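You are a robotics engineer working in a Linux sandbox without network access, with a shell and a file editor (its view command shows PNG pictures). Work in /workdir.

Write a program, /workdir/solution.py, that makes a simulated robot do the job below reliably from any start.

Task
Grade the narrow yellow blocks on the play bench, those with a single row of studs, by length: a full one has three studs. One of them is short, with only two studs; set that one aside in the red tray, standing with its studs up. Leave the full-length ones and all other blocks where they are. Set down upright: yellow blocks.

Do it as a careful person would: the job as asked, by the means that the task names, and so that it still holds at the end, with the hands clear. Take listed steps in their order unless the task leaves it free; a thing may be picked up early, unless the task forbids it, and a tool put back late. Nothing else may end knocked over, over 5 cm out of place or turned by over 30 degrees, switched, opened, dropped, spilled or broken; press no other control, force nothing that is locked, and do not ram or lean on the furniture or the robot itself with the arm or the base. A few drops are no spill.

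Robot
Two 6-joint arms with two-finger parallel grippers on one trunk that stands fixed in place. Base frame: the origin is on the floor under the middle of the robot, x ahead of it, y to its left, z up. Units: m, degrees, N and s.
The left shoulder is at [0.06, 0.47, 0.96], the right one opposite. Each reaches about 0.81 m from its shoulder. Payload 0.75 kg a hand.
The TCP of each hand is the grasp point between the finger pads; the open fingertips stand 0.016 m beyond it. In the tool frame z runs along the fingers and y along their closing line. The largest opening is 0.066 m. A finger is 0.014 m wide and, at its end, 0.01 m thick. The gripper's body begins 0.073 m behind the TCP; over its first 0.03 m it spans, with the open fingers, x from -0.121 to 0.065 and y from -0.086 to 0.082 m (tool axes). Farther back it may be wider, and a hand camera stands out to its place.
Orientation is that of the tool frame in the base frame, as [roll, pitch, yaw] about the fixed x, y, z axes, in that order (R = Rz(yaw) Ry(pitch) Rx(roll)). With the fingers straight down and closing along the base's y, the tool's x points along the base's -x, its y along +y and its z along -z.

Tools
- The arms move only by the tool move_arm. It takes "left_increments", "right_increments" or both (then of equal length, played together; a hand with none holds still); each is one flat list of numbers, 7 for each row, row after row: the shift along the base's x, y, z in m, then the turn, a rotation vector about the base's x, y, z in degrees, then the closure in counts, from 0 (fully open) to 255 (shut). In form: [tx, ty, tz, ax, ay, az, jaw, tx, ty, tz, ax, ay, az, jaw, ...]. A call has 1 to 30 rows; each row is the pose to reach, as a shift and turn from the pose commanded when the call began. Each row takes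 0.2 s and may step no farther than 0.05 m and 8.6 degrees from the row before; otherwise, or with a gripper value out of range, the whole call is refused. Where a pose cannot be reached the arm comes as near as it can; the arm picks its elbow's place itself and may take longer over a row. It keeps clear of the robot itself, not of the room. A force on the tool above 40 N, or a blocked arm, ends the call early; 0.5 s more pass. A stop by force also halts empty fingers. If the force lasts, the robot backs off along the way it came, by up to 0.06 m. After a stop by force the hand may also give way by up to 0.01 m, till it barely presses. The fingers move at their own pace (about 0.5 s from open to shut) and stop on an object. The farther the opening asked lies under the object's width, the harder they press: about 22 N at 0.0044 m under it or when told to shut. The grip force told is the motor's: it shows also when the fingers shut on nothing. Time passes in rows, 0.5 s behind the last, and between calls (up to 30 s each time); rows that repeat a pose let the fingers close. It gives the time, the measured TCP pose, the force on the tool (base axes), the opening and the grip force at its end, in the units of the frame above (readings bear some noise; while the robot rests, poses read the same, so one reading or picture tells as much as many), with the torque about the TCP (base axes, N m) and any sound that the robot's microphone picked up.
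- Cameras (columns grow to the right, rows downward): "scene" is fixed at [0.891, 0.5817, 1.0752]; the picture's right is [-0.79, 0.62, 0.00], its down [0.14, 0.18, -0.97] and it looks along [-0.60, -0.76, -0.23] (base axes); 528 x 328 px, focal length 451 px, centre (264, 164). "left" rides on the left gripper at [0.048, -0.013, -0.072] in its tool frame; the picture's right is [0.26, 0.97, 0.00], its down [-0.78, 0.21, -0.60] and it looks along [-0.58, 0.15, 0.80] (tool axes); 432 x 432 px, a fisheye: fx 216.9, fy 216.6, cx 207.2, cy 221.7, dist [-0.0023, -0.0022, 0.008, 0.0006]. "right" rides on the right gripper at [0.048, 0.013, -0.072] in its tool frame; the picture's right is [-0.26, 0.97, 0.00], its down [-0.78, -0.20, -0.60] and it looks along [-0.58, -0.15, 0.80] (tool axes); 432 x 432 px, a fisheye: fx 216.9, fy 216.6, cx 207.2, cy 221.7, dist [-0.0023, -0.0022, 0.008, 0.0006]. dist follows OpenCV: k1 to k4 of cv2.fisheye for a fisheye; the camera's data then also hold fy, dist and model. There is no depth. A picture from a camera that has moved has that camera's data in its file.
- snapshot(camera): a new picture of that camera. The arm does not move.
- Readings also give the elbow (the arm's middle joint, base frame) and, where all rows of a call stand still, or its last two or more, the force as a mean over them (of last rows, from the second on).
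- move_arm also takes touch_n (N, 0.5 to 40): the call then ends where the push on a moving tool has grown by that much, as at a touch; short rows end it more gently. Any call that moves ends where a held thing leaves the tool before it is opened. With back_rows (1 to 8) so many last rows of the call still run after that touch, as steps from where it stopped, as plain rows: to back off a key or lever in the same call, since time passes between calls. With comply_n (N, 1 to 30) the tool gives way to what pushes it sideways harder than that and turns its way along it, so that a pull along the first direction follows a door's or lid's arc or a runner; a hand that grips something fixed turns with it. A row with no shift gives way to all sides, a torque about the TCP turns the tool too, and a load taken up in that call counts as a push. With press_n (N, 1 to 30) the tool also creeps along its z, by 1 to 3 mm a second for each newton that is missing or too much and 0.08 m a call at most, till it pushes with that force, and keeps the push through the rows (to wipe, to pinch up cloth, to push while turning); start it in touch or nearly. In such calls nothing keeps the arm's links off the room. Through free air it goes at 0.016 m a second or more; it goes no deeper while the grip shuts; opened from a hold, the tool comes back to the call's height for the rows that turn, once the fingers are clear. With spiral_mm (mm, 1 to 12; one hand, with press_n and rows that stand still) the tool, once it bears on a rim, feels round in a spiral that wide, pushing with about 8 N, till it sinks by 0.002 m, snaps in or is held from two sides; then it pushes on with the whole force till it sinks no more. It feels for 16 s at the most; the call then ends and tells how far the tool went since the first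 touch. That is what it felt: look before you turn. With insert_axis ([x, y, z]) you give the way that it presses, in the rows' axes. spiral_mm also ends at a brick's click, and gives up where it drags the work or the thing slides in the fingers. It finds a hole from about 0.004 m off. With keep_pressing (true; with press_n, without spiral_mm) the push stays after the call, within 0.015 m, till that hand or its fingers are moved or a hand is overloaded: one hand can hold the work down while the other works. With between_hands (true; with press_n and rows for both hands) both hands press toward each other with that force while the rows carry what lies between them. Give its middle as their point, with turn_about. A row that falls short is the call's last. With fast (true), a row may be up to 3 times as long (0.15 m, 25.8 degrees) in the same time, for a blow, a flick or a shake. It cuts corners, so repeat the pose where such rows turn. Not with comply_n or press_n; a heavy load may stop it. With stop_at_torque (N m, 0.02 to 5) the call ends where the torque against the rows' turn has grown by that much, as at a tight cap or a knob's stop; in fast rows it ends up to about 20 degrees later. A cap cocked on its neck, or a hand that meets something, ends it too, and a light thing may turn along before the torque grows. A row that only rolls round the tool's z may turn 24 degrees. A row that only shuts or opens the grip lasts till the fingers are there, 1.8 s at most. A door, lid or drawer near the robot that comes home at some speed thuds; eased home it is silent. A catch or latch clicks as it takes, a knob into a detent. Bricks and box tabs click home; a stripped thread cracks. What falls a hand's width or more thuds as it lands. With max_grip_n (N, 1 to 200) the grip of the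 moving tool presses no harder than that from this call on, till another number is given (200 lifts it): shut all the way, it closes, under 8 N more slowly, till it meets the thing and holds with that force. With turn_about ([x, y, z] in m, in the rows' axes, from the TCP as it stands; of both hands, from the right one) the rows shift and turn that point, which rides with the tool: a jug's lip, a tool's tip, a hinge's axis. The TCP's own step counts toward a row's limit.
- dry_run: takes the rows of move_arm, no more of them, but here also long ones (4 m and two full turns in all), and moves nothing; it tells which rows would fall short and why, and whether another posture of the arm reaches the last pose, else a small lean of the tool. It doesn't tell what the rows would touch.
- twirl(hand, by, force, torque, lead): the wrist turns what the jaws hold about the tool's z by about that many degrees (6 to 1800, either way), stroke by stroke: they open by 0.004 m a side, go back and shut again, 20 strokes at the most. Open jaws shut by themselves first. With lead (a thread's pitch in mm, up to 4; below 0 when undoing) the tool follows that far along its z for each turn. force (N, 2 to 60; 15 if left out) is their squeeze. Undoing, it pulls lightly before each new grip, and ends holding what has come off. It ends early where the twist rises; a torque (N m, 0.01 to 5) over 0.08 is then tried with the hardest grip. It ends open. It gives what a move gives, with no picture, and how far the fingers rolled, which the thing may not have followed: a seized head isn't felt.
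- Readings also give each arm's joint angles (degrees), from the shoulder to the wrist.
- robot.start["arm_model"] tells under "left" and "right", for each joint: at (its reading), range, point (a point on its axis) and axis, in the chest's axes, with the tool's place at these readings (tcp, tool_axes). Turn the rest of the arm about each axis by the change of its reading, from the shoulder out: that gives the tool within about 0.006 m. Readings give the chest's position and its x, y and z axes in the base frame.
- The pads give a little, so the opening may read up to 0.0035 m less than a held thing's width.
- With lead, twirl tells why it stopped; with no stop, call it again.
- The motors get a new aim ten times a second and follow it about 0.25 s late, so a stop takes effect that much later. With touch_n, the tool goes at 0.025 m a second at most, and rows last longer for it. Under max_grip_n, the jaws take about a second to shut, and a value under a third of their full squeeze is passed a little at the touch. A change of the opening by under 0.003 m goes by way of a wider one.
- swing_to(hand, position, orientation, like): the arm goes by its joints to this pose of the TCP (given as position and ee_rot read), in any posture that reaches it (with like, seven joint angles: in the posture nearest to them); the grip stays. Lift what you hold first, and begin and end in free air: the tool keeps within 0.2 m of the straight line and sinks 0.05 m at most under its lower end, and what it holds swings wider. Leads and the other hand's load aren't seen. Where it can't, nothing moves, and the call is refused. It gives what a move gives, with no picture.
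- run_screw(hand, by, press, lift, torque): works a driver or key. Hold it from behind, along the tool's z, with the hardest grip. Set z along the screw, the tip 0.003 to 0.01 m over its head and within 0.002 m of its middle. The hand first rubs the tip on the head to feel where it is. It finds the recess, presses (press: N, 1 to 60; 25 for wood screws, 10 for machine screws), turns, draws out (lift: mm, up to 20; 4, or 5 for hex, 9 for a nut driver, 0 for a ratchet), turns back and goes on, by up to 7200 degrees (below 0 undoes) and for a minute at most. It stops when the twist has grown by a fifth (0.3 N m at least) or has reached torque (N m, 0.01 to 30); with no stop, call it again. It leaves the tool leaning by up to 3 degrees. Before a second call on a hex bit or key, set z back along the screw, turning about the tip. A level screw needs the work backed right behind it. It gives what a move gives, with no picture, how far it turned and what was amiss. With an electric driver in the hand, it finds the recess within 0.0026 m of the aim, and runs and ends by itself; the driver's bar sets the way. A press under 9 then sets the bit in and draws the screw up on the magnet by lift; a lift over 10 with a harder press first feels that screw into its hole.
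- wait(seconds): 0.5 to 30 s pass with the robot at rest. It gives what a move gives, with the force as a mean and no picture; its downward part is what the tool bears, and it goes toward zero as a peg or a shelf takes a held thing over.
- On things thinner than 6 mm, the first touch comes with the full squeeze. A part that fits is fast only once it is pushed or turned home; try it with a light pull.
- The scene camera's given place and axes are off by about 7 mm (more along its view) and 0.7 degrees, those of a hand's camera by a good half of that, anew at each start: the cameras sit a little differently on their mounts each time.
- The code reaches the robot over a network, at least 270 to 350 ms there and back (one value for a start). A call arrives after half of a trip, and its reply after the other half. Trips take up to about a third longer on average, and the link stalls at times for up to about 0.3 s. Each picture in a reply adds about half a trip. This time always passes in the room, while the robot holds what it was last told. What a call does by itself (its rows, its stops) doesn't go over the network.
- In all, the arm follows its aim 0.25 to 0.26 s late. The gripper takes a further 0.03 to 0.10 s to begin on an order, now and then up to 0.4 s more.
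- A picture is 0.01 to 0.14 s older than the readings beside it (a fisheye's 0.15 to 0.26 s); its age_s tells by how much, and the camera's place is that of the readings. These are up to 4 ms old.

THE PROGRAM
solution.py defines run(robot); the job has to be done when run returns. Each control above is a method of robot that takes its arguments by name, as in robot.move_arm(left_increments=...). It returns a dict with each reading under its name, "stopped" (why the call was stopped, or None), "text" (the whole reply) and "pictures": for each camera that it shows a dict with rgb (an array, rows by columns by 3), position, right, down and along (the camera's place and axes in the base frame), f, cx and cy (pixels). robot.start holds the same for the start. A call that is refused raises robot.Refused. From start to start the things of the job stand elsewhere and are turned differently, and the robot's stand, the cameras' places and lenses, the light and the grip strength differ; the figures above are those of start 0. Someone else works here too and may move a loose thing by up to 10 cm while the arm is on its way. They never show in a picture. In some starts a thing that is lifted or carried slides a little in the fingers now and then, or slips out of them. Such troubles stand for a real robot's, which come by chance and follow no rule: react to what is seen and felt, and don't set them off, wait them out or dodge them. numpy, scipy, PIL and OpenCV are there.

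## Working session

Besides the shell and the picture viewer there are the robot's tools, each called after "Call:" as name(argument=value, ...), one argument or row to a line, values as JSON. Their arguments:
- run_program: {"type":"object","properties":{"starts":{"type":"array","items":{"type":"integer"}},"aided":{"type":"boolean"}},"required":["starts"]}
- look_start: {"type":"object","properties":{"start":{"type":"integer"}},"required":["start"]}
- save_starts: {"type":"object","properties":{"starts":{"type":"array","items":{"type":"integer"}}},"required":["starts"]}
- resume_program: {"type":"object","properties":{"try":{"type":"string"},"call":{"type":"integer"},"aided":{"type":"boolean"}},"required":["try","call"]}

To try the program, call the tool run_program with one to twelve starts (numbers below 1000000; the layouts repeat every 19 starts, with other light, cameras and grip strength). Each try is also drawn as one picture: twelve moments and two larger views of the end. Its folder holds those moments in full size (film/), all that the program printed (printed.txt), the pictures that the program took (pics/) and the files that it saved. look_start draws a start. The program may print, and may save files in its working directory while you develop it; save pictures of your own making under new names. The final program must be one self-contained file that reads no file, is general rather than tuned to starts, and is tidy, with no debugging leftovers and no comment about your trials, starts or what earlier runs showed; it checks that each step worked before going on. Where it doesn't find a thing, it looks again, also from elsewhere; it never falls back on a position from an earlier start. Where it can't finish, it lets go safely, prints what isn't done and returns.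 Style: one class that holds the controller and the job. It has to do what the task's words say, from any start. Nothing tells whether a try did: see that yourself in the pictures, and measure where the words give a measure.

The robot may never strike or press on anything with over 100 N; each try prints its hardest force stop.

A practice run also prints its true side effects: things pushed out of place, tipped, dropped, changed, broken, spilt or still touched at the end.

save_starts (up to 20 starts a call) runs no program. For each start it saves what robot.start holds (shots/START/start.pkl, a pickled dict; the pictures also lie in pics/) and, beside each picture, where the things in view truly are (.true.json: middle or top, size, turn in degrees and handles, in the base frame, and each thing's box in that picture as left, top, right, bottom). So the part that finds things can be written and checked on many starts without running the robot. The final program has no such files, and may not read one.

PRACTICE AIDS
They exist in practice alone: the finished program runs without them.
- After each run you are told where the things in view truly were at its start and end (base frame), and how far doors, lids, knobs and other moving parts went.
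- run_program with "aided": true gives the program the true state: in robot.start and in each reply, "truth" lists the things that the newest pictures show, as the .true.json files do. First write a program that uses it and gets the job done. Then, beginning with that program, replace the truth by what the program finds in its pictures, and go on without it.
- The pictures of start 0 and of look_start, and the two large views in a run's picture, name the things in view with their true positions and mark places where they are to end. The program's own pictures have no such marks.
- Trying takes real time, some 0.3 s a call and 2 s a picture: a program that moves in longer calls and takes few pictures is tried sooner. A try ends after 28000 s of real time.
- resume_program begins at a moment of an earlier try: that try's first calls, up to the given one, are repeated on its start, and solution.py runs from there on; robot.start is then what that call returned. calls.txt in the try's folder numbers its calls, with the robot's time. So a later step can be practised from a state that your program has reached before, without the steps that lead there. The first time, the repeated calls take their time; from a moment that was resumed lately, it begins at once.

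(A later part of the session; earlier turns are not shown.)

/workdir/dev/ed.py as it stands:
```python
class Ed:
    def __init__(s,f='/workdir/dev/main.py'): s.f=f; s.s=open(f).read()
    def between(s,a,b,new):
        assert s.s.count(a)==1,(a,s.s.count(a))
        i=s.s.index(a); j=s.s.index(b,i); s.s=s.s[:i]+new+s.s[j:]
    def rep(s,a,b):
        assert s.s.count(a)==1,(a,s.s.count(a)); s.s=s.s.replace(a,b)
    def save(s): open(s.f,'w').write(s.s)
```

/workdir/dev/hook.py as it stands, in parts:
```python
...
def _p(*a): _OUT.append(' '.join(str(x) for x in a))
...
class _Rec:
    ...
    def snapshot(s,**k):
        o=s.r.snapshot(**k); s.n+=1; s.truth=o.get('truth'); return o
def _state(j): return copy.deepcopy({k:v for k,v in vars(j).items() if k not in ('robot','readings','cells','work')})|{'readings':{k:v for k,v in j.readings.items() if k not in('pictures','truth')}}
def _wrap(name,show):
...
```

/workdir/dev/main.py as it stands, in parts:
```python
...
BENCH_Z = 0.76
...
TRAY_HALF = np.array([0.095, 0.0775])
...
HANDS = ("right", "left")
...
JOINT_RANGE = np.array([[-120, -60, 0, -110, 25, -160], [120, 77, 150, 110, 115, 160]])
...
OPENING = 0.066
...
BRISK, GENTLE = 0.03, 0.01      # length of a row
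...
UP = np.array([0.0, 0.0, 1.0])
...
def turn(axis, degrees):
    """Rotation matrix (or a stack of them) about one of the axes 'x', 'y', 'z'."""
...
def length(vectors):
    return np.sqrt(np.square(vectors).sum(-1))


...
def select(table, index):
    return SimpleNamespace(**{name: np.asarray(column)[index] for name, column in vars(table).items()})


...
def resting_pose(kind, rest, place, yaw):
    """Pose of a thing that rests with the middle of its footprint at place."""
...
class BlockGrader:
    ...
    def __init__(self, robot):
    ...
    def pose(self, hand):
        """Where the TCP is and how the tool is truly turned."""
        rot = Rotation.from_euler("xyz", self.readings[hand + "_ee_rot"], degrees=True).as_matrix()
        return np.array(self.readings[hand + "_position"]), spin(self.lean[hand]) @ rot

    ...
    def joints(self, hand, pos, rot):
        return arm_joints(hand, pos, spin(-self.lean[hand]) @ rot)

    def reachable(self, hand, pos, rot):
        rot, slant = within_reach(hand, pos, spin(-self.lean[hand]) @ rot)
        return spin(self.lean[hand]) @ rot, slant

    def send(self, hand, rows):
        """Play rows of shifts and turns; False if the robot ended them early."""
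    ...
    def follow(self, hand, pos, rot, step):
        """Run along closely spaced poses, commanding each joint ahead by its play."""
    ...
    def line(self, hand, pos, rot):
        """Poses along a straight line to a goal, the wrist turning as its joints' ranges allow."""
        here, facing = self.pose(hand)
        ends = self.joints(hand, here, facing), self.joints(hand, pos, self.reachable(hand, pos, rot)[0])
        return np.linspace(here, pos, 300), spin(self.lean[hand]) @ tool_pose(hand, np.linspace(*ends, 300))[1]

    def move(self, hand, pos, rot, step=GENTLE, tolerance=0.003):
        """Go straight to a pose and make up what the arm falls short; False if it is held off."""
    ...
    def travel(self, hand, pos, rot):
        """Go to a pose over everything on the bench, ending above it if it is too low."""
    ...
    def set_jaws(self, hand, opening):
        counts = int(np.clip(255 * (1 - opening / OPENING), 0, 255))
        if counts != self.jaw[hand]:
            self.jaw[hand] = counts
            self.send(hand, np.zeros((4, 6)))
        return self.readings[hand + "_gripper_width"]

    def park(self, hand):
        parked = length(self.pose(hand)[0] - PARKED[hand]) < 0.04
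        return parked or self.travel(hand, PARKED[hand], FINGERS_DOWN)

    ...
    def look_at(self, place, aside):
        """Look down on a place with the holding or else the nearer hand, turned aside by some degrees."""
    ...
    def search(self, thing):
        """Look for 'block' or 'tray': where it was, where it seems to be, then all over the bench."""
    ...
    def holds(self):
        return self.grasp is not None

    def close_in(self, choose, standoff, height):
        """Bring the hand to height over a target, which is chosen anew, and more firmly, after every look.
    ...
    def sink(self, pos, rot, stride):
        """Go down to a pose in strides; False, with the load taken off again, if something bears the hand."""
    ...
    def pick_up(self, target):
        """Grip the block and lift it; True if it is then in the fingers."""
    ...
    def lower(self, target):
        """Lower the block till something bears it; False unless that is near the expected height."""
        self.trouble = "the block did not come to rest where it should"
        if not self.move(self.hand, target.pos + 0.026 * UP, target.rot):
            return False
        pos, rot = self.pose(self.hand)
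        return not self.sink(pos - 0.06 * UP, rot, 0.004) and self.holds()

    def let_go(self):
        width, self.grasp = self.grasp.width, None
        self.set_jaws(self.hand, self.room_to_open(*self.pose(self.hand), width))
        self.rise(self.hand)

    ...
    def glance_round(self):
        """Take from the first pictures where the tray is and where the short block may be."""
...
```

```bash
cd /workdir; grep -v 'add_hint\|   #' runs/011_start3/trace.txt | cut -c1-150 | head -48; echo; grep -v 'add_hint\|^study' runs/011_start9/trace.txt | cut -c1-130 | tail -52
```

```text
spot_block none (6.6s)
study #0 right lean [0.0 0.0] bench 0.760 mount [-1 -1 -0] 299 (8.4s)
spot_tray upright [470 204 763] yaw 43 c4 o0.99 f1.00 b0.82 s102 lean[1.2 0.2] ERR[-6 5] -0 tilt None 
spot_block none 
study #0 left lean [1.2 0.2] bench 0.760 mount [6 -2 -10] 84 (1.7s)
spot_block upright [425 -89 754] yaw 71 c5 o0.98 f1.00 b1.00 s54 lean[1.3 2.3] ERR[3 0] -1 tilt 0 
study #3 right lean [0.5 0.9] bench 0.754 mount [-1 -1 -0] 299 (2.1s)
search == True (2.1s)
choose_grasp hand=right needs=block cost=3.3[0 0 27] [425 -89 781] tilt -7 roll 0 yaw 71 gap 30 (4.0s)
spot_block upright [428 -88 756] yaw 71 c9 o0.97 f1.00 b1.00 s61 lean[1.7 0.3] ERR[6 1] -1 tilt 0 (1.8s)
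study #5 right lean [1.2 1.0] bench 0.756 mount [-0 -3 -0] 277 (3.1s)
choose_grasp hand=right needs=block cost=3.3[0 0 27] [428 -88 783] tilt -7 roll -0 yaw 71 gap 30 (4.1s)
spot_block none (4.2s)
study #7 right lean [1.2 1.0] bench 0.756 mount [1 -2 -4] 153 (4.7s)
spot_block upright [390 -163 754] yaw 68 c14 o0.97 f0.99 b1.00 s56 lean[1.7 0.5] ERR[1 0] -2 tilt 0 (1.6s)
study #10 right lean [1.9 1.2] bench 0.754 mount [1 -2 -4] 153 (2.4s)
search == True (2.4s)
choose_grasp hand=right needs=block cost=3.2[0 0 27] [390 -163 781] tilt 7 roll -0 yaw 68 gap 31 (6.1s)
spot_block upright [391 -163 757] yaw 69 c15 o0.97 f1.00 b1.00 s60 lean[-0.5 0.0] ERR[2 0] -1 tilt 0 (2.2s)
study #12 right lean [1.7 1.2] bench 0.757 mount [1 -2 -4] 153 (3.4s)
choose_grasp hand=right needs=block cost=3.2[0 0 27] [391 -163 784] tilt 7 roll 0 yaw 69 gap 31 (7.6s)
spot_block upright [390 -164 758] yaw 70 c22 o0.97 f1.00 b1.00 s82 lean[-1.4 0.5] ERR[1 -1] -0 tilt 0 (1.9s)
study #14 right lean [1.1 1.4] bench 0.758 mount [1 -2 -4] 153 (3.1s)
choose_grasp hand=right needs=block cost=3.5[0 0 27] [390 -164 785] tilt 7 roll -0 yaw 70 gap 31 (7.7s)
reach_round == True 
pick_up == True 
choose_stand hand=right rest=upright needs=None cost=3.1 [420 10 785] tilt 7 roll 0 yaw 75 gap 31 (5.7s)
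study #25 right lean [1.1 1.4] bench 0.758 mount [1 -2 -4] 153 
choose_stand hand=right rest=upright needs=None cost=3.1 [420 10 785] tilt 7 roll 0 yaw 75 gap 31 (5.1s)
study #27 right lean [1.1 1.4] bench 0.758 mount [1 -2 -4] 153 
choose_stand hand=right rest=upright needs=None cost=3.1 [420 10 785] tilt 7 roll 0 yaw 75 gap 31 (5.8s)
lower == True 
spot_tray upright [486 194 762] yaw 42 c27 o0.98 f0.99 b0.59 s102 lean[-0.0 -0.6] ERR[10 -5] -1 tilt None 
spot_block upright [419 9 760] yaw 75 c6 o0.98 f1.00 b1.00 s57 lean[0.4 1.2] ERR[1 0] -1 tilt 0 (1.9s)
study #43 right lean [1.3 1.9] bench 0.760 mount [1 -2 -4] 153 (2.9s)
search == True (2.9s)
choose_grasp hand=left needs=block cost=0.3[0 0 27] [419 9 787] tilt -0 roll -1 yaw 75 gap 32 (8.1s)
spot_tray upright [474 201 762] yaw 42 c33 o0.97 f0.99 b0.92 s109 lean[-0.2 -0.9] ERR[-2 2] -1 tilt None 
spot_block upright [417 9 760] yaw 76 c15 o0.97 f1.00 b1.00 s62 lean[-1.4 -0.7] ERR[-1 0] 0 tilt 0 (2.2s)
study #47 left lean [1.1 -0.7] bench 0.760 mount [6 -2 -10] 84 (3.5s)
choose_grasp hand=left needs=block cost=0.4[0 0 27] [417 9 787] tilt -1 roll -1 yaw 76 gap 31 (9.7s)
spot_tray upright [472 205 758] yaw 43 c35 o0.98 f0.99 b0.88 s110 lean[-0.5 0.4] ERR[-4 6] -0 tilt None 
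spot_block upright [416 8 760] yaw 77 c18 o0.97 f1.00 b1.00 s77 lean[-1.7 -0.5] ERR[-2 -1] 1 tilt 0 (2.5s)
study #49 left lean [0.6 -0.3] bench 0.760 mount [6 -2 -10] 84 (3.9s)
choose_grasp hand=left needs=block cost=0.6[0 0 27] [416 8 787] tilt -1 roll -1 yaw 77 gap 31 (10.6s)
reach_round == True 
pick_up == True 
choose_stand hand=left rest=upright needs=tray cost=0.1 [472 205 789] tilt 0 roll -0 yaw 45 gap 23 (6.0s)

search == True (2.0s)
choose_grasp hand=right needs=block cost=0.4[0 0 27] [344 -141 789] tilt 7 roll 0 yaw -10 gap 31 (5.4s)
   #4 mv r rows 11 t=28.3 [331 -141 885] cmd [-29 15 -8] F [12.0 14.7 -2.6] w 0.0662  
spot_tray upright [324 65 760] yaw 77 c36 o0.99 f1.00 b0.46 s121 lean[-1.1 -1.7] ERR[5 -7] -1 tilt None 
spot_block upright [342 -141 760] yaw 169 c40 o0.96 f0.99 b1.00 s64 lean[0.5 1.3] ERR[-4 -1] -1 tilt 0 
choose_grasp hand=right needs=block cost=0.2[0 0 27] [342 -141 787] tilt 7 roll -0 yaw -11 gap 31 (5.3s)
   #6 mv r rows 7 t=38.7 [340 -140 846] cmd [9 -3 -55] F [1.1 3.6 5.9] w 0.0662  
   #7 mv r rows 2 t=39.9 [342 -142 841] cmd [5 2 -1] F [-10.2 -11.3 0.8] w 0.0662  
spot_tray upright [328 69 756] yaw 77 c21 o0.99 f1.00 b0.42 s111 lean[-0.7 -0.7] ERR[9 -3] -1 tilt None 
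spot_block upright [346 -143 759] yaw 169 c51 o0.96 f0.99 b1.00 s85 lean[-0.5 -0.1] ERR[-0 -3] -1 tilt 0 
choose_grasp hand=right needs=block cost=0.1[0 0 27] [346 -143 786] tilt 7 roll -0 yaw -11 gap 31 (5.0s)
   #9 mv r rows 3 t=48.7 [347 -142 834] cmd [2 -4 -11] F [1.3 2.9 6.5] w 0.0662  
   #10 mv r rows 2 t=49.9 [345 -144 825] cmd [-2 -2 -9] F [1.8 2.6 5.1] w 0.0662  
   #11 mv r rows 2 t=51.1 [345 -144 816] cmd [2 4 -6] F [-3.8 -6.5 4.5] w 0.0662  
   #12 mv r rows 3 t=52.5 [347 -143 809] cmd [-1 -1 -10] F [1.7 3.3 5.2] w 0.0662  
   #13 mv r rows 2 t=53.8 [345 -143 801] cmd [-1 -0 -8] F [0.4 0.3 4.9] w 0.0662  
   #14 mv r rows 2 t=55.0 [346 -143 793] cmd [2 -1 -8] F [0.0 1.7 5.1] w 0.0662  
   #15 mv r rows 2 t=56.2 [347 -143 786] cmd [-1 0 -7] F [2.8 4.0 4.5] w 0.0662  
reach_round == True 
   #16 mv r rows 4 t=58.0 [346 -143 785] cmd [0 0 0] F [7.7 7.9 8.6] w 0.0322  
   #17 mv r rows 7 t=60.2 [347 -142 883] cmd [5 6 117] F [-0.6 -1.3 -9.9] w 0.0322  
pick_up == True 
choose_stand hand=right rest=upright needs=tray cost=0.1 [324 65 791] tilt 8 roll 0 yaw 15 gap 25 (3.7s)
   #18 mv r rows 9 t=66.5 [306 59 927] cmd [-45 200 32] F [-11.3 -27.1 -6.1] w 0.0322  
spot_tray upright [317 71 766] yaw 78 c23 o0.99 f1.00 b0.65 s180 lean[0.7 -1.6] ERR[-2 -1] 0 tilt None 
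choose_stand hand=right rest=upright needs=tray cost=0.2 [317 71 797] tilt 8 roll 1 yaw 15 gap 28 (3.2s)
   #20 mv r rows 7 t=73.3 [316 72 878] cmd [13 11 -50] F [-12.9 -26.3 -1.7] w 0.0319  
spot_tray upright [318 72 764] yaw 78 c16 o0.99 f1.00 b0.60 s232 lean[1.1 -2.0] ERR[-1 -0] 0 tilt None 
choose_stand hand=right rest=upright needs=tray cost=0.7 [318 72 795] tilt 9 roll 1 yaw 15 gap 27 (3.1s)
   #22 mv r rows 8 t=80.5 [317 69 820] cmd [-0 -3 -60] F [-3.6 -7.4 4.1] w 0.0319  
   #23 mv r rows 2 t=81.7 [318 73 823] cmd [-1 6 5] F [-11.5 -29.6 0.7] w 0.0319  
   #24 mv r rows 2 t=82.9 [318 72 815] cmd [-1 -3 -8] F [4.7 9.6 4.0] w 0.0319  
   #25 mv r rows 2 t=84.1 [318 74 814] cmd [4 3 0] F [-8.2 -18.3 2.3] w 0.0319  
   #26 mv r rows 2 t=85.3 [318 72 808] cmd [-1 -3 -6] F [-13.2 -26.3 2.4] w 0.0319  
   #27 mv r rows 2 t=86.6 [318 72 803] cmd [-1 -1 -6] F [4.3 9.8 4.3] w 0.0319  
   #28 mv r rows 2 t=87.9 [318 74 799] cmd [1 2 -3] F [3.7 9.7 3.0] w 0.0319  
   #29 mv r rows 2 t=89.1 [319 74 799] cmd [1 -0 -2] F [-0.5 1.5 3.9] w 0.0319  
   #30 mv r rows 2 t=90.3 [319 73 796] cmd [-3 -2 -6] F [2.2 3.5 7.5] w 0.0319  
   #31 mv r rows 2 t=91.5 [319 73 796] cmd [-1 1 -3] F [4.8 12.3 10.1] w 0.0323  
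   #32 mv r rows 2 t=92.7 [320 74 796] cmd [0 2 -1] F [-11.4 -27.3 9.2] w 0.0319  
   #33 mv r rows 1 t=93.8 [318 73 796] cmd [0 0 9] F [-7.5 -16.8 2.6] w 0.0319  
lower == True 
   #34 mv r rows 4 t=95.6 [318 73 795] cmd [0 0 0] F [-0.6 -2.0 2.8] w 0.0660  
   #35 mv r rows 7 t=97.8 [317 72 867] cmd [1 2 99] F [-0.9 -2.1 -7.5] w 0.0660  
   #36 mv r rows 2 t=99.0 [319 74 878] cmd [3 -2 6] F [14.4 30.7 -1.2] w 0.0660  
   #37 mv r rows 20 t=103.8 [281 -446 1081] cmd [-41 -524 181] F [0.4 1.9 -8.7] w 0.0660  
   #38 mv r rows 2 t=105.1 [279 -451 1061] cmd [-1 -4 -29] F [2.7 -1.5 6.7] w 0.0660  
   #39 mv l rows 15 t=108.9 [321 74 900] cmd [45 -381 -164] F [-10.6 15.4 -1.5] w 0.0659  
spot_tray upright [319 75 769] yaw 82 c11 o0.99 f1.00 b0.75 s208 lean[-0.5 0.5] ERR[1 3] 4 tilt None 
spot_block upright [314 79 765] yaw 18 c30 o0.96 f0.99 b1.00 s60 lean[1.6 0.9] ERR[2 5] 4 tilt 0 (1.8s)
search == True (3.3s)
   #41 mv l rows 16 t=116.6 [281 447 1067] cmd [-41 378 171] F [1.6 -2.3 -7.7] w 0.0659  
```

```bash
cd /workdir; export OMP_NUM_THREADS=1; cat > dev/e5.py <<'E'
import sys; sys.path.insert(0,'/workdir/dev')
from ed import Ed
e=Ed()
e.between('    def sink(self','            shortfall = max(','''    def sink(self, pos, rot, stride):
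        """Go down to a pose in strides; False, with the load taken off again, if something bears the hand.

        A held block is not steered on the way, since sideways corrections would feel like touches.
        """
        hand, shortfall, carrying = self.hand, 0.0, self.holds()
        for _ in range(30):
            here, facing = self.pose(hand)
            if here[2] < pos[2] + 0.002 or self.holds() != carrying:
                return True
            goal = np.append((here if carrying else pos)[:2], max(here[2] - stride, pos[2]))
            self.follow(hand, *self.line(hand, goal, facing if carrying else rot), GENTLE)
''')
e.rep('''        if not self.move(self.hand, target.pos + 0.026 * UP, target.rot):
            return False
        pos, rot = self.pose(self.hand)
        return not self.sink(pos - 0.06 * UP, rot, 0.004) and self.holds()
''','''        return (self.move(self.hand, target.pos + 0.026 * UP, target.rot)
                and not self.sink(target.pos - 0.034 * UP, target.rot, 0.004) and self.holds())
''')
e.save()
E
python dev/e5.py
cat > dev/stage_hook.py <<'E'

def _true(robot,name,near=None):
    c=[t for t in robot.truth if t['name']==name]
    if near is not None: c.sort(key=lambda t:length(np.array((t.get('centre') or t['top'])[:2])-near[:2]))
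    return c[0] if c else None
def _xy(t): return np.array([*(t.get('centre') or t['top'])[:2],BENCH_Z])
def _box(t,half):
    g=np.array([(x,y,0) for x in np.linspace(-1,1,21) for y in (-1,1)]+[(x,y,0) for y in np.linspace(-1,1,21) for x in (-1,1)])*[*half,0]
    return _xy(t)+g@turn('z',t['yaw']).T
def _restart(j):
    for h in HANDS: j.park(h); j.set_jaws(h,OPENING)
    pics={c:j.robot.snapshot(camera=c)['pictures'][c] for c in ('left','right','scene')}
    j.robot.start={**j.readings,'pictures':pics}; lead=j.lead
    j.__init__(j.robot); j.lead=lead; _p('RESTART')
def _before(j):
    global GRASPS
    r=j.robot; tray=_true(r,'tray red'); blk=_true(r,'two-stud block',np.array([.4,-.1,0])); yel=_true(r,'three-stud block',np.array([.4,-.25,0]))
    rng=np.random.default_rng(int(1e3*abs(_xy(blk)[:2]).sum())+SEED)
    kind=rng.choice(KINDS); rest='upright'
    keep=GRASPS
    if kind in('wall','neighbour'):
        other,half=(tray,TRAY_HALF) if kind=='wall' else (yel,np.array([.0495,.0165]))
        R=turn('z',other['yaw']); want=np.array([.42,-.12,0])-_xy(other)
        ax,sg=max([(a,s) for a in (0,1) for s in (1,-1) if kind=='wall' or a==1],key=lambda q:q[1]*R[:,q[0]]@want)
        g=rng.choice(GAPS); dy=rng.uniform(-8,8)
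        place=_xy(other)+sg*R[:,ax]*(half[ax]+.0165+g+.033*abs(np.sin(np.radians(dy))))+R[:,1-ax]*rng.uniform(-.5,.5)*(half[1-ax]-.03)
        yaw=other['yaw']+(90 if ax==0 else 0)+dy
        GRASPS=select(GRASPS,GRASPS.width>.06); GRASPS.cost=GRASPS.cost*0
    j.glance_round(); j.tray or j.search('tray')
    for _ in range(4):
        j.search('block'); t=j.close_in(j.choose_grasp,.1,.055)
        if t and j.pick_up(t): break
    if not j.holds(): print('STAGING FAILED'); GRASPS=keep; return
    if kind in('wall','neighbour'):
        def choose(last):
            c=[]
            for y in (yaw,yaw+180):
                p,ro=resting_pose('short',rest,np.append(place[:2],j.bench_z),y); pos,rot=p+ro@j.grasp.pos,ro@j.grasp.rot
                tool,sl=j.reachable(j.hand,pos,rot); q=j.joints(j.hand,pos,tool)
                c.append((np.maximum(JOINT_RANGE[0]-q,q-JOINT_RANGE[1]).max()+sl,y,pos,tool))
            _,y,pos,tool=min(c)
            return SimpleNamespace(hand=j.hand,pos=pos,rot=tool,needs=None,rest=rest)
        t=j.close_in(choose,.14,.08); j.lower(t); j.let_go()
    else:
        h=j.hand; pos,rot=j.pose(h)
        where={'dropbench':_xy(blk)+[*rng.uniform(-.03,.03,2),0],'droptray':_xy(tray)+[*rng.uniform(-.05,.05,2),0]}[kind]
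        rot=rot@turn('y',rng.uniform(-40,40))@turn('x',rng.uniform(-35,35))
        j.travel(h,where+[0,0,.13],j.reachable(h,where+[0,0,.13],rot)[0]); j.grasp=None; j.set_jaws(h,OPENING); j.send(h,np.zeros((4,6)))
        place=where
    GRASPS=keep
    j.look_at(place,0); b=_true(r,'two-stud block',place); s='STAGED %s'%kind
    if b:
        s+=' block %s yaw %s tilt %s'%(b.get('centre'),b['yaw'],b.get('tilt'))
        if kind in('wall','neighbour'):
            o=_true(r,other['name'],_xy(other)) or other
            s+=' true gap %.0f'%(1000*length(_box(b,[.033,.0165])[:,None]-_box(o,half)[None]).min())
    print(s); _p(s)
    if kind in('wall','neighbour') and RESTART: _restart(j)
    else: j.glance_round=lambda:None; j.looks=0; j.untouched=False
E
sed -i "s/'cells','work')/'cells','work','glance_round')/" dev/hook.py
(cat dev/main.py dev/hook.py dev/stage_hook.py; echo "SEED=0; KINDS=['wall']; GAPS=[.005,.009,.013]; RESTART=True") > solution.py; python -c "import solution"
```

```text
(no output)
```

Call:
run_program(
  starts=[9,10,15,18,2],
  aided=true,
)

```text
start 9: the program ran to its end; ended at 323 s after 103 calls; force stops 0; side effects: none; picture: runs/012_start9/film.png
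truly, at the start (base frame, m): two-stud block middle [0.346, -0.14, 0.789], turned 170.0 degrees; tray red top [0.319, 0.072, 0.764], turned -102.0 degrees; sorting tray middle [0.319, 0.072, 0.785], turned -102.0 degrees; three-stud block middle [0.405, -0.29, 0.789], turned -90.0 degrees; square block middle [0.591, -0.024, 0.789], turned -42.0 degrees; sorting tray middle [0.605, 0.19, 0.785], turned -91.0 degrees; eight-stud block middle [0.585, -0.157, 0.789], turned -102.0 degrees
truly, at the end (base frame, m): two-stud block middle [0.319, 0.07, 0.793], turned -4.0 degrees; tray red top [0.319, 0.072, 0.764], turned -102.0 degrees; three-stud block middle [0.376, -0.46, 0.776], turned -90.0 degrees; three-stud block middle [0.405, -0.29, 0.789], turned -90.0 degrees; square block middle [0.582, -0.516, 0.789], turned -42.0 degrees; two-stud block middle [0.593, -0.395, 0.776], turned -92.0 degrees; square block middle [0.577, -0.291, 0.789], turned -53.0 degrees
truly, parts that move: left bench drawer slides from 0 (shut) to 360 (open) mm: 0 at the start, 0 to 0 on the way, 0 at the end
STAGED wall block [0.271, -0.048, 0.789] yaw 0.0 tilt 0 true gap 9
Done: the short yellow block stands upright in the red tray.
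calls 103 looks 12 clock 323.2 picks ['True', 'True'] lowers ['True', 'True'] stops 0

start 10: the program ran to its end; ended at 289 s after 109 calls; force stops 0; side effects: none; picture: runs/012_start10/film.png
truly, at the start (base frame, m): two-stud block middle [0.453, -0.063, 0.789], turned 84.0 degrees; tray red top [0.377, 0.106, 0.764], turned 73.0 degrees; three-stud block middle [0.455, -0.29, 0.789], turned -90.0 degrees; sorting tray middle [0.377, 0.106, 0.785], turned 73.0 degrees; eight-stud block middle [0.635, -0.157, 0.789], turned -102.0 degrees; square block middle [0.641, -0.024, 0.789], turned -42.0 degrees; square block middle [0.627, -0.291, 0.789], turned -53.0 degrees; sorting tray middle [0.655, 0.19, 0.785], turned -91.0 degrees; three-stud block middle [0.75, -0.162, 0.789], turned -127.0 degrees; three-stud block middle [0.426, -0.46, 0.776], turned -90.0 degrees; square block middle [0.749, -0.032, 0.789], turned -70.0 degrees; two-stud block middle [0.643, -0.395, 0.776], turned -92.0 degrees; two-stud block middle [0.747, -0.264, 0.789], turned -90.0 degrees
truly, at the end (base frame, m): two-stud block middle [0.362, 0.085, 0.793], turned 169.0 degrees; tray red top [0.378, 0.109, 0.764], turned 72.0 degrees; three-stud block middle [0.426, -0.46, 0.776], turned -90.0 degrees; three-stud block middle [0.455, -0.29, 0.789], turned -90.0 degrees; square block middle [0.632, -0.516, 0.789], turned -42.0 degrees
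truly, parts that move: left bench drawer slides from 0 (shut) to 360 (open) mm: 0 at the start, 0 to 0 on the way, 0 at the end
STAGED wall block [0.361, -0.008, 0.789] yaw 162.0 tilt 0 true gap 2
Done: the short yellow block stands upright in the red tray.
calls 109 looks 10 clock 288.6 picks ['True', 'True'] lowers ['True', 'True'] stops 0

start 15: the program ran to its end; ended at 1274 s after 312 calls; force stops 0; side effects: none; picture: runs/012_start15/film.png
truly, at the start (base frame, m): two-stud block middle [0.435, -0.141, 0.789], turned -10.0 degrees; tray red top [0.373, 0.024, 0.764], turned -42.0 degrees; three-stud block middle [0.405, -0.34, 0.789], turned -90.0 degrees; square block middle [0.577, -0.341, 0.789], turned -53.0 degrees; eight-stud block middle [0.585, -0.207, 0.789], turned -102.0 degrees; sorting tray middle [0.373, 0.024, 0.785], turned -42.0 degrees; three-stud block middle [0.376, -0.51, 0.776], turned -90.0 degrees; two-stud block middle [0.593, -0.445, 0.776], turned -92.0 degrees; two-stud block middle [0.697, -0.314, 0.789], turned -90.0 degrees; square block middle [0.591, -0.074, 0.789], turned -42.0 degrees; three-stud block middle [0.7, -0.212, 0.789], turned -127.0 degrees; square block middle [0.582, -0.566, 0.789], turned -42.0 degrees; three-stud block middle [0.699, -0.425, 0.776], turned -118.0 degrees; square block middle [0.699, -0.082, 0.789], turned -70.0 degrees; eight-stud block middle [0.703, -0.564, 0.789], turned -46.0 degrees; sorting tray middle [0.605, 0.14, 0.785], turned -91.0 degrees
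truly, at the end (base frame, m): two-stud block middle [0.477, -0.038, 0.789], turned -123.0 degrees; tray red top [0.369, 0.019, 0.764], turned -43.0 degrees; three-stud block middle [0.376, -0.51, 0.776], turned -90.0 degrees; three-stud block middle [0.405, -0.34, 0.789], turned -90.0 degrees; square block middle [0.577, -0.341, 0.789], turned -53.0 degrees; square block middle [0.582, -0.566, 0.789], turned -42.0 degrees; two-stud block middle [0.593, -0.445, 0.776], turned -92.0 degrees
STAGED wall block [0.477, -0.038, 0.789] yaw -123.0 tilt 0 true gap 2
Not done: the short yellow block does not stand in the red tray; the hand could not be brought into place.
calls 312 looks 111 clock 1274.1 picks ['True', 'False'] lowers ['True'] stops 0

start 18: the program ran to its end; ended at 1793 s after 427 calls; force stops 0; side effects: none; picture: runs/012_start18/film.png
truly, at the start (base frame, m): two-stud block middle [0.462, -0.18, 0.789], turned -66.0 degrees; tray red top [0.391, -0.001, 0.764], turned -26.0 degrees; three-stud block middle [0.405, -0.34, 0.789], turned -90.0 degrees; sorting tray middle [0.391, -0.001, 0.785], turned -26.0 degrees; square block middle [0.577, -0.341, 0.789], turned -53.0 degrees; three-stud block middle [0.376, -0.51, 0.776], turned -90.0 degrees; eight-stud block middle [0.585, -0.207, 0.789], turned -102.0 degrees; two-stud block middle [0.593, -0.445, 0.776], turned -92.0 degrees; square block middle [0.591, -0.074, 0.789], turned -42.0 degrees; sorting tray middle [0.605, 0.14, 0.785], turned -91.0 degrees; two-stud block middle [0.697, -0.314, 0.789], turned -90.0 degrees; square block middle [0.582, -0.566, 0.789], turned -42.0 degrees; three-stud block middle [0.7, -0.212, 0.789], turned -127.0 degrees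; three-stud block middle [0.699, -0.425, 0.776], turned -118.0 degrees; square block middle [0.699, -0.082, 0.789], turned -70.0 degrees; eight-stud block middle [0.703, -0.564, 0.789], turned -46.0 degrees
truly, at the end (base frame, m): two-stud block middle [0.324, -0.079, 0.789], turned -27.0 degrees; tray red top [0.391, -0.001, 0.764], turned -26.0 degrees; three-stud block middle [0.376, -0.51, 0.776], turned -90.0 degrees; three-stud block middle [0.405, -0.34, 0.789], turned -90.0 degrees; square block middle [0.577, -0.341, 0.789], turned -53.0 degrees; two-stud block middle [0.593, -0.445, 0.776], turned -92.0 degrees; square block middle [0.582, -0.566, 0.789], turned -42.0 degrees
STAGED wall block [0.324, -0.079, 0.789] yaw -27.0 tilt 0 true gap 5
Not done: the short yellow block does not stand in the red tray; the hand could not be brought into place.
calls 427 looks 111 clock 1792.5 picks ['True'] lowers ['True'] stops 0

start 2: the program ran to its end; ended at 66 s after 19 calls; force stops 0; side effects: block yellowx2 tipped; block yellowx2 was dropped, not set down; picture: runs/012_start2/film.png
truly, at the start (base frame, m): two-stud block middle [0.573, -0.26, 0.789], turned 78.0 degrees; tray red top [0.433, 0.063, 0.764], turned -170.0 degrees; sorting tray middle [0.433, 0.063, 0.785], turned -170.0 degrees; three-stud block middle [0.476, -0.61, 0.776], turned -90.0 degrees
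truly, at the end (base frame, m): two-stud block middle [0.473, -0.185, 0.776], turned 178.0 degrees; tray red top [0.433, 0.063, 0.764], turned -170.0 degrees; sorting tray middle [0.433, 0.063, 0.785], turned -170.0 degrees; square block middle [0.691, -0.174, 0.789], turned -42.0 degrees; sorting tray middle [0.705, 0.04, 0.785], turned -91.0 degrees; left bench drawer middle [0.573, -0.005, 0.632], slid to 0.0 (shut 0.0, open 0.36); eight-stud block middle [0.685, -0.307, 0.789], turned -102.0 degrees; square block middle [0.799, -0.182, 0.789], turned -70.0 degrees; three-stud block middle [0.505, -0.44, 0.789], turned -90.0 degrees; three-stud block middle [0.8, -0.312, 0.789], turned -127.0 degrees; square block middle [0.677, -0.441, 0.789], turned -53.0 degrees
truly, parts that move: middle bench drawer slides from 0 (shut) to 360 (open) mm: 0 at the start, 0 to 0 on the way, 0 at the end; left bench drawer slides from 0 (shut) to 360 (open) mm: 0 at the start, 0 to 0 on the way, 0 at the end
y", line 1144, in run
    if '_before' in globals(): _before(j)
                               ~~~~~~~^^^
  File "solution.py", line 1191, in _before
    t=j.close_in(choose,.14,.08); j.lower(t); j.let_go()
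                                  ~~~~~~~^^^
  File "solution.py", line 1117, in g
    t=time.process_time(); o=f(j,*a,**k); s=show(j,a,o)
                             ~^^^^^^^^^^
  File "solution.py", line 1019, in lower
    return (self.move(self.hand, target.pos + 0.026 * UP, target.rot)
                                 ^^^^^^^^^^
AttributeError: 'NoneType' object has no attribute 'pos'

calls 19 looks 3 clock 65.5 picks ['True'] lowers [] stops 1
```

```bash
cd /workdir; grep -v 'add_hint\|^study' runs/012_start2/trace.txt | cut -c1-230 | head -42; for s in 15 18; do echo == $s;  grep -v 'add_hint\|^study\|   #' runs/012_start$s/trace.txt | cut -c1-130 | grep -A42 RESTART; done
```

```text
spot_tray upright [427 80 762] yaw 10 c32 o0.98 f0.99 b0.84 s105 lean[0.1 -0.1] ERR[-6 17] -0 tilt None 
spot_block none 
spot_tray upright [431 66 771] yaw 8 c11 o0.99 f1.00 b0.87 s107 lean[1.6 -2.5] ERR[-2 3] -2 tilt None 
spot_block none 
   #1 mv l rows 13 t=14.6 [280 450 1068] cmd [-60 342 18] F [12.9 -2.1 5.9] w 0.0659  
   #2 mv r rows 20 t=19.4 [548 -286 905] cmd [278 479 -104] F [-22.2 -8.8 -3.1] w 0.0661  
spot_block upright [574 -259 759] yaw 78 c8 o0.98 f1.00 b0.91 s58 lean[-2.4 -0.7] ERR[1 1] -0 tilt 0 (1.8s)
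search == True (2.6s)
choose_grasp hand=right needs=block cost=0.8[0 0 59] [574 -259 818] tilt 23 roll 0 yaw -12 gap 59 (5.0s)
   #4 mv r rows 8 t=29.9 [537 -252 904] cmd [-13 34 17] F [19.1 11.2 -1.8] w 0.0661  
spot_block upright [570 -263 758] yaw 77 c13 o0.97 f1.00 b1.00 s66 lean[-0.9 0.7] ERR[-3 -3] -1 tilt 0 
choose_grasp hand=right needs=block cost=0.8[0 0 59] [570 -263 817] tilt 23 roll 0 yaw -13 gap 59 (4.4s)
   #6 mv r rows 7 t=38.5 [569 -261 877] cmd [35 -10 -43] F [-17.3 -8.1 0.7] w 0.0661  
   #7 mv r rows 2 t=39.7 [570 -263 873] cmd [0 -2 -5] F [-16.3 -8.1 0.7] w 0.0661  
spot_block upright [574 -264 758] yaw 77 c25 o0.97 f1.00 b1.00 s84 lean[-1.4 -0.8] ERR[1 -4] -1 tilt 0 
choose_grasp hand=right needs=block cost=0.7[0 0 59] [574 -264 817] tilt 23 roll -0 yaw -13 gap 59 (4.4s)
   #9 mv r rows 2 t=47.7 [574 -266 864] cmd [4 -1 -8] F [-17.9 -7.4 2.3] w 0.0661  
   #10 mv r rows 3 t=49.1 [573 -264 857] cmd [-5 0 -12] F [3.1 2.1 5.7] w 0.0661  
   #11 mv r rows 2 t=50.3 [573 -265 847] cmd [1 -0 -8] F [-1.9 -1.3 4.6] w 0.0661  
   #12 mv r rows 2 t=51.5 [574 -264 840] cmd [0 0 -8] F [5.1 1.7 5.8] w 0.0661  
   #13 mv r rows 2 t=52.8 [574 -264 833] cmd [-0 0 -8] F [3.5 2.4 5.7] w 0.0661  
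   #14 mv r rows 2 t=54.0 [572 -264 824] cmd [-0 0 -8] F [3.7 0.5 4.9] w 0.0661  
   #15 mv r rows 2 t=55.2 [574 -264 817] cmd [6 1 -2] F [-16.5 -7.6 3.7] w 0.0661  
reach_round == True 
   #16 mv r rows 4 t=57.0 [576 -264 817] cmd [0 0 0] F [-5.4 -3.1 4.6] w 0.0599  
   #17 mv r rows 7 t=59.3 [577 -264 910] cmd [1 1 116] F [-1.2 -0.6 -9.6] w 0.0599  
pick_up == True 
   #18 mv r rows 20 t=64.1 [474 -99 949] cmd [-114 177 21] F [13.5 9.1 4.5] w 0.0000 STOPPED stopped in row 20 (right hand): the held thing left the tool; the commanded pose is now the measured one heard: thud stopped in row 20 (r
   #19 mv r rows 3 t=65.5 [466 -89 942] cmd [-10 12 4] F [22.7 15.9 1.0] w 0.0000  
Traceback (most recent call last):
  File "solution.py", line 1144, in run
    if '_before' in globals(): _before(j)
                               ~~~~~~~^^^
  File "solution.py", line 1191, in _before
    t=j.close_in(choose,.14,.08); j.lower(t); j.let_go()
                                  ~~~~~~~^^^
  File "solution.py", line 1117, in g
    t=time.process_time(); o=f(j,*a,**k); s=show(j,a,o)
                             ~^^^^^^^^^^
  File "solution.py", line 1019, in lower
    return (self.move(self.hand, target.pos + 0.026 * UP, target.rot)
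                                 ^^^^^^^^^^
== 15
RESTART
spot_tray upright [378 43 769] yaw 137 c30 o0.98 f0.99 b0.92 s106 lean[-0.1 -0.3] ERR[5 19] -1 tilt None 
spot_block none (8.8s)
spot_block none 
spot_block upright [474 -41 760] yaw 55 c25 o0.96 f0.99 b1.00 s61 lean[1.8 -0.0] ERR[-3 -3] -2 tilt 0 
search == True (1.9s)
choose_grasp hand=right needs=block cost=32.0[0 0 59] [474 -41 819] tilt 8 roll 6 yaw -35 gap 11 (3.1s)
spot_tray upright [376 17 768] yaw 137 c13 o0.99 f1.00 b0.53 s151 lean[-0.0 -1.7] ERR[3 -7] -1 tilt None 
spot_block upright [463 -26 754] yaw 54 c82 o0.91 f0.94 b1.00 s50 lean[9.6 6.0] ERR[-14 12] -3 tilt 0 
choose_grasp hand=right needs=block cost=6.3[0 0 27] [463 -26 781] tilt 7 roll 0 yaw 54 gap 18 (3.0s)
spot_tray upright [375 15 765] yaw 136 c48 o0.99 f0.99 b0.35 s220 lean[-1.2 -2.3] ERR[2 -9] -2 tilt None 
spot_block upright [478 -45 760] yaw 55 c21 o0.93 f0.94 b0.95 s74 lean[-0.7 -2.0] ERR[1 -7] -2 tilt 0 
choose_grasp hand=right needs=block cost=52.8[0 0 59] [478 -45 819] tilt 8 roll 6 yaw -34 gap 9 (2.8s)
spot_tray upright [378 17 767] yaw 136 c10 o0.99 f1.00 b0.52 s158 lean[0.2 -1.5] ERR[5 -7] -2 tilt None 
spot_block upright [464 -29 756] yaw 54 c83 o0.92 f0.94 b1.00 s54 lean[9.8 7.1] ERR[-13 9] -3 tilt 0 (2.0s)
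choose_grasp hand=right needs=block cost=54.5[0 0 27] [464 -29 783] tilt 7 roll 0 yaw 54 gap 16 (4.4s)
spot_tray upright [376 16 766] yaw 137 c47 o0.99 f0.99 b0.39 s204 lean[-0.9 -2.4] ERR[3 -8] -1 tilt None 
spot_block upright [475 -42 760] yaw 55 c32 o0.96 f0.99 b1.00 s64 lean[1.1 0.6] ERR[-2 -4] -2 tilt 0 (1.9s)
choose_grasp hand=right needs=block cost=58.1[18 0 29] [485 -27 789] tilt 12 roll -1 yaw 55 gap 5 (4.1s)
spot_block upright [479 -44 760] yaw 55 c16 o0.98 f1.00 b0.96 s94 lean[-0.6 -1.6] ERR[2 -6] -2 tilt 0 (1.5s)
choose_grasp hand=right needs=block cost=105.9[18 0 29] [489 -29 789] tilt 15 roll 0 yaw 55 gap 1 (3.3s)
reach_round == False 
pick_up == False 
spot_tray upright [371 10 768] yaw 135 c19 o0.99 f1.00 b0.38 s179 lean[-0.9 -0.7] ERR[2 -9] -2 tilt None 
spot_block upright [478 -44 760] yaw 55 c10 o0.97 f1.00 b0.91 s58 lean[-0.2 -1.0] ERR[1 -6] -2 tilt 0 (2.0s)
search == True (3.4s)
choose_grasp hand=right needs=block cost=39.5[0 0 59] [478 -44 819] tilt 16 roll 5 yaw -33 gap 7 (4.1s)
spot_tray upright [375 13 766] yaw 135 c10 o0.99 f1.00 b0.50 s167 lean[0.7 -0.9] ERR[6 -6] -2 tilt None 
spot_block none (6.9s)
spot_tray upright [372 11 767] yaw 136 c16 o0.99 f1.00 b0.35 s180 lean[-0.9 -0.6] ERR[3 -8] -1 tilt None 
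spot_block upright [478 -44 761] yaw 55 c11 o0.97 f1.00 b0.88 s61 lean[-0.4 -0.9] ERR[1 -6] -2 tilt 0 
search == True (2.4s)
choose_grasp hand=right needs=block cost=36.2[0 0 59] [478 -44 820] tilt 16 roll 5 yaw -33 gap 6 (3.0s)
spot_tray upright [376 13 766] yaw 135 c9 o0.99 f1.00 b0.49 s155 lean[0.8 -0.8] ERR[7 -6] -2 tilt None 
spot_block none (5.2s)
spot_tray upright [373 11 767] yaw 136 c17 o0.99 f1.00 b0.35 s183 lean[-0.5 -0.5] ERR[4 -8] -1 tilt None 
spot_block upright [479 -44 761] yaw 56 c11 o0.98 f1.00 b0.89 s61 lean[-0.4 -0.7] ERR[2 -6] -1 tilt 0 
search == True (1.9s)
choose_grasp hand=right needs=block cost=36.6[0 0 59] [479 -44 820] tilt 16 roll 6 yaw -33 gap 6 (2.6s)
spot_tray upright [376 13 765] yaw 135 c9 o0.99 f1.00 b0.49 s156 lean[0.8 -0.6] ERR[7 -6] -2 tilt None 
spot_block none (6.9s)
spot_tray upright [373 11 767] yaw 136 c20 o0.99 f1.00 b0.38 s180 lean[-0.2 -0.3] ERR[4 -8] -1 tilt None 
spot_block upright [479 -44 761] yaw 56 c10 o0.97 f1.00 b0.89 s60 lean[-0.2 -0.4] ERR[2 -6] -1 tilt 0 (1.8s)
== 18
RESTART
spot_tray upright [393 2 762] yaw 154 c22 o0.98 f1.00 b0.73 s107 lean[-0.4 -0.0] ERR[2 3] -0 tilt None 
spot_block none (8.4s)
spot_block none 
spot_tray upright [382 11 767] yaw 152 c34 o0.98 f0.99 b0.47 s128 lean[2.1 0.9] ERR[-9 12] -2 tilt None 
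spot_block upright [323 -76 764] yaw 154 c12 o0.97 f1.00 b1.00 s58 lean[-0.4 0.4] ERR[-1 3] 1 tilt 0 (1.9s)
search == True (3.3s)
choose_grasp hand=left needs=block cost=29.3[0 0 59] [323 -76 823] tilt 15 roll 0 yaw -116 gap 16 (4.4s)
spot_tray upright [399 3 758] yaw 150 c41 o0.99 f1.00 b0.43 s185 lean[-2.9 1.3] ERR[8 4] -4 tilt None 
spot_block none (3.2s)
spot_tray upright [383 1 760] yaw 155 c31 o0.99 f0.99 b0.56 s141 lean[-0.9 1.2] ERR[-8 2] 1 tilt None 
spot_block upright [324 -77 762] yaw 154 c9 o0.97 f1.00 b1.00 s57 lean[-0.2 0.4] ERR[-0 2] 1 tilt 0 
search == True (2.1s)
choose_grasp hand=left needs=block cost=36.2[0 0 59] [324 -77 821] tilt 15 roll 0 yaw -116 gap 8 (2.6s)
spot_tray upright [396 3 756] yaw 151 c38 o0.99 f1.00 b0.43 s186 lean[-2.9 2.3] ERR[5 4] -3 tilt None 
spot_block none (3.9s)
spot_tray upright [383 2 759] yaw 155 c32 o0.99 f0.99 b0.54 s143 lean[-0.9 1.4] ERR[-8 3] 1 tilt None 
spot_block upright [324 -77 762] yaw 154 c10 o0.97 f1.00 b1.00 s58 lean[-0.2 0.1] ERR[0 2] 1 tilt 0 (1.8s)
search == True (3.1s)
choose_grasp hand=left needs=block cost=36.1[0 0 59] [324 -77 821] tilt 15 roll 0 yaw -116 gap 8 (4.3s)
spot_tray upright [396 3 756] yaw 151 c34 o0.99 f1.00 b0.43 s182 lean[-2.7 2.2] ERR[5 4] -3 tilt None 
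spot_block none (4.4s)
spot_tray upright [382 2 758] yaw 155 c36 o0.99 f0.99 b0.52 s142 lean[-1.0 1.7] ERR[-9 3] 1 tilt None 
spot_block upright [324 -77 762] yaw 154 c9 o0.97 f1.00 b1.00 s58 lean[-0.0 0.1] ERR[-0 2] 1 tilt 0 (2.3s)
search == True (3.8s)
choose_grasp hand=left needs=block cost=36.1[0 0 59] [324 -77 821] tilt 15 roll 0 yaw -116 gap 8 (4.4s)
spot_tray upright [395 3 756] yaw 151 c35 o0.99 f1.00 b0.43 s185 lean[-2.9 2.6] ERR[4 4] -3 tilt None 
spot_block none (5.6s)
spot_tray upright [382 1 758] yaw 155 c32 o0.99 f0.99 b0.55 s141 lean[-1.1 1.6] ERR[-9 2] 1 tilt None 
spot_block upright [324 -77 762] yaw 154 c9 o0.97 f1.00 b1.00 s58 lean[-0.2 -0.1] ERR[0 2] 1 tilt 0 (1.9s)
search == True (3.3s)
choose_grasp hand=left needs=block cost=36.6[0 0 59] [324 -77 821] tilt 15 roll 0 yaw -116 gap 8 (4.1s)
spot_tray upright [396 3 757] yaw 151 c35 o0.99 f1.00 b0.43 s177 lean[-2.8 2.2] ERR[5 4] -3 tilt None 
spot_block none (4.2s)
spot_tray upright [383 1 758] yaw 155 c36 o0.99 f0.99 b0.49 s141 lean[-0.9 1.6] ERR[-8 2] 1 tilt None 
spot_block upright [324 -76 762] yaw 154 c11 o0.97 f1.00 b1.00 s59 lean[0.1 -0.0] ERR[0 3] 1 tilt 0 
search == True (2.3s)
choose_grasp hand=left needs=block cost=37.1[0 0 59] [324 -76 821] tilt 15 roll 0 yaw -116 gap 8 (2.8s)
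spot_tray upright [395 3 756] yaw 151 c33 o0.99 f1.00 b0.44 s184 lean[-2.8 2.6] ERR[4 4] -3 tilt None 
spot_block none (3.0s)
spot_tray upright [382 2 757] yaw 155 c36 o0.99 f0.99 b0.53 s142 lean[-1.0 1.9] ERR[-9 3] 1 tilt None 
spot_block upright [324 -77 762] yaw 154 c10 o0.97 f1.00 b1.00 s59 lean[-0.1 0.2] ERR[-0 2] 1 tilt 0 (1.8s)
search == True (3.2s)
```

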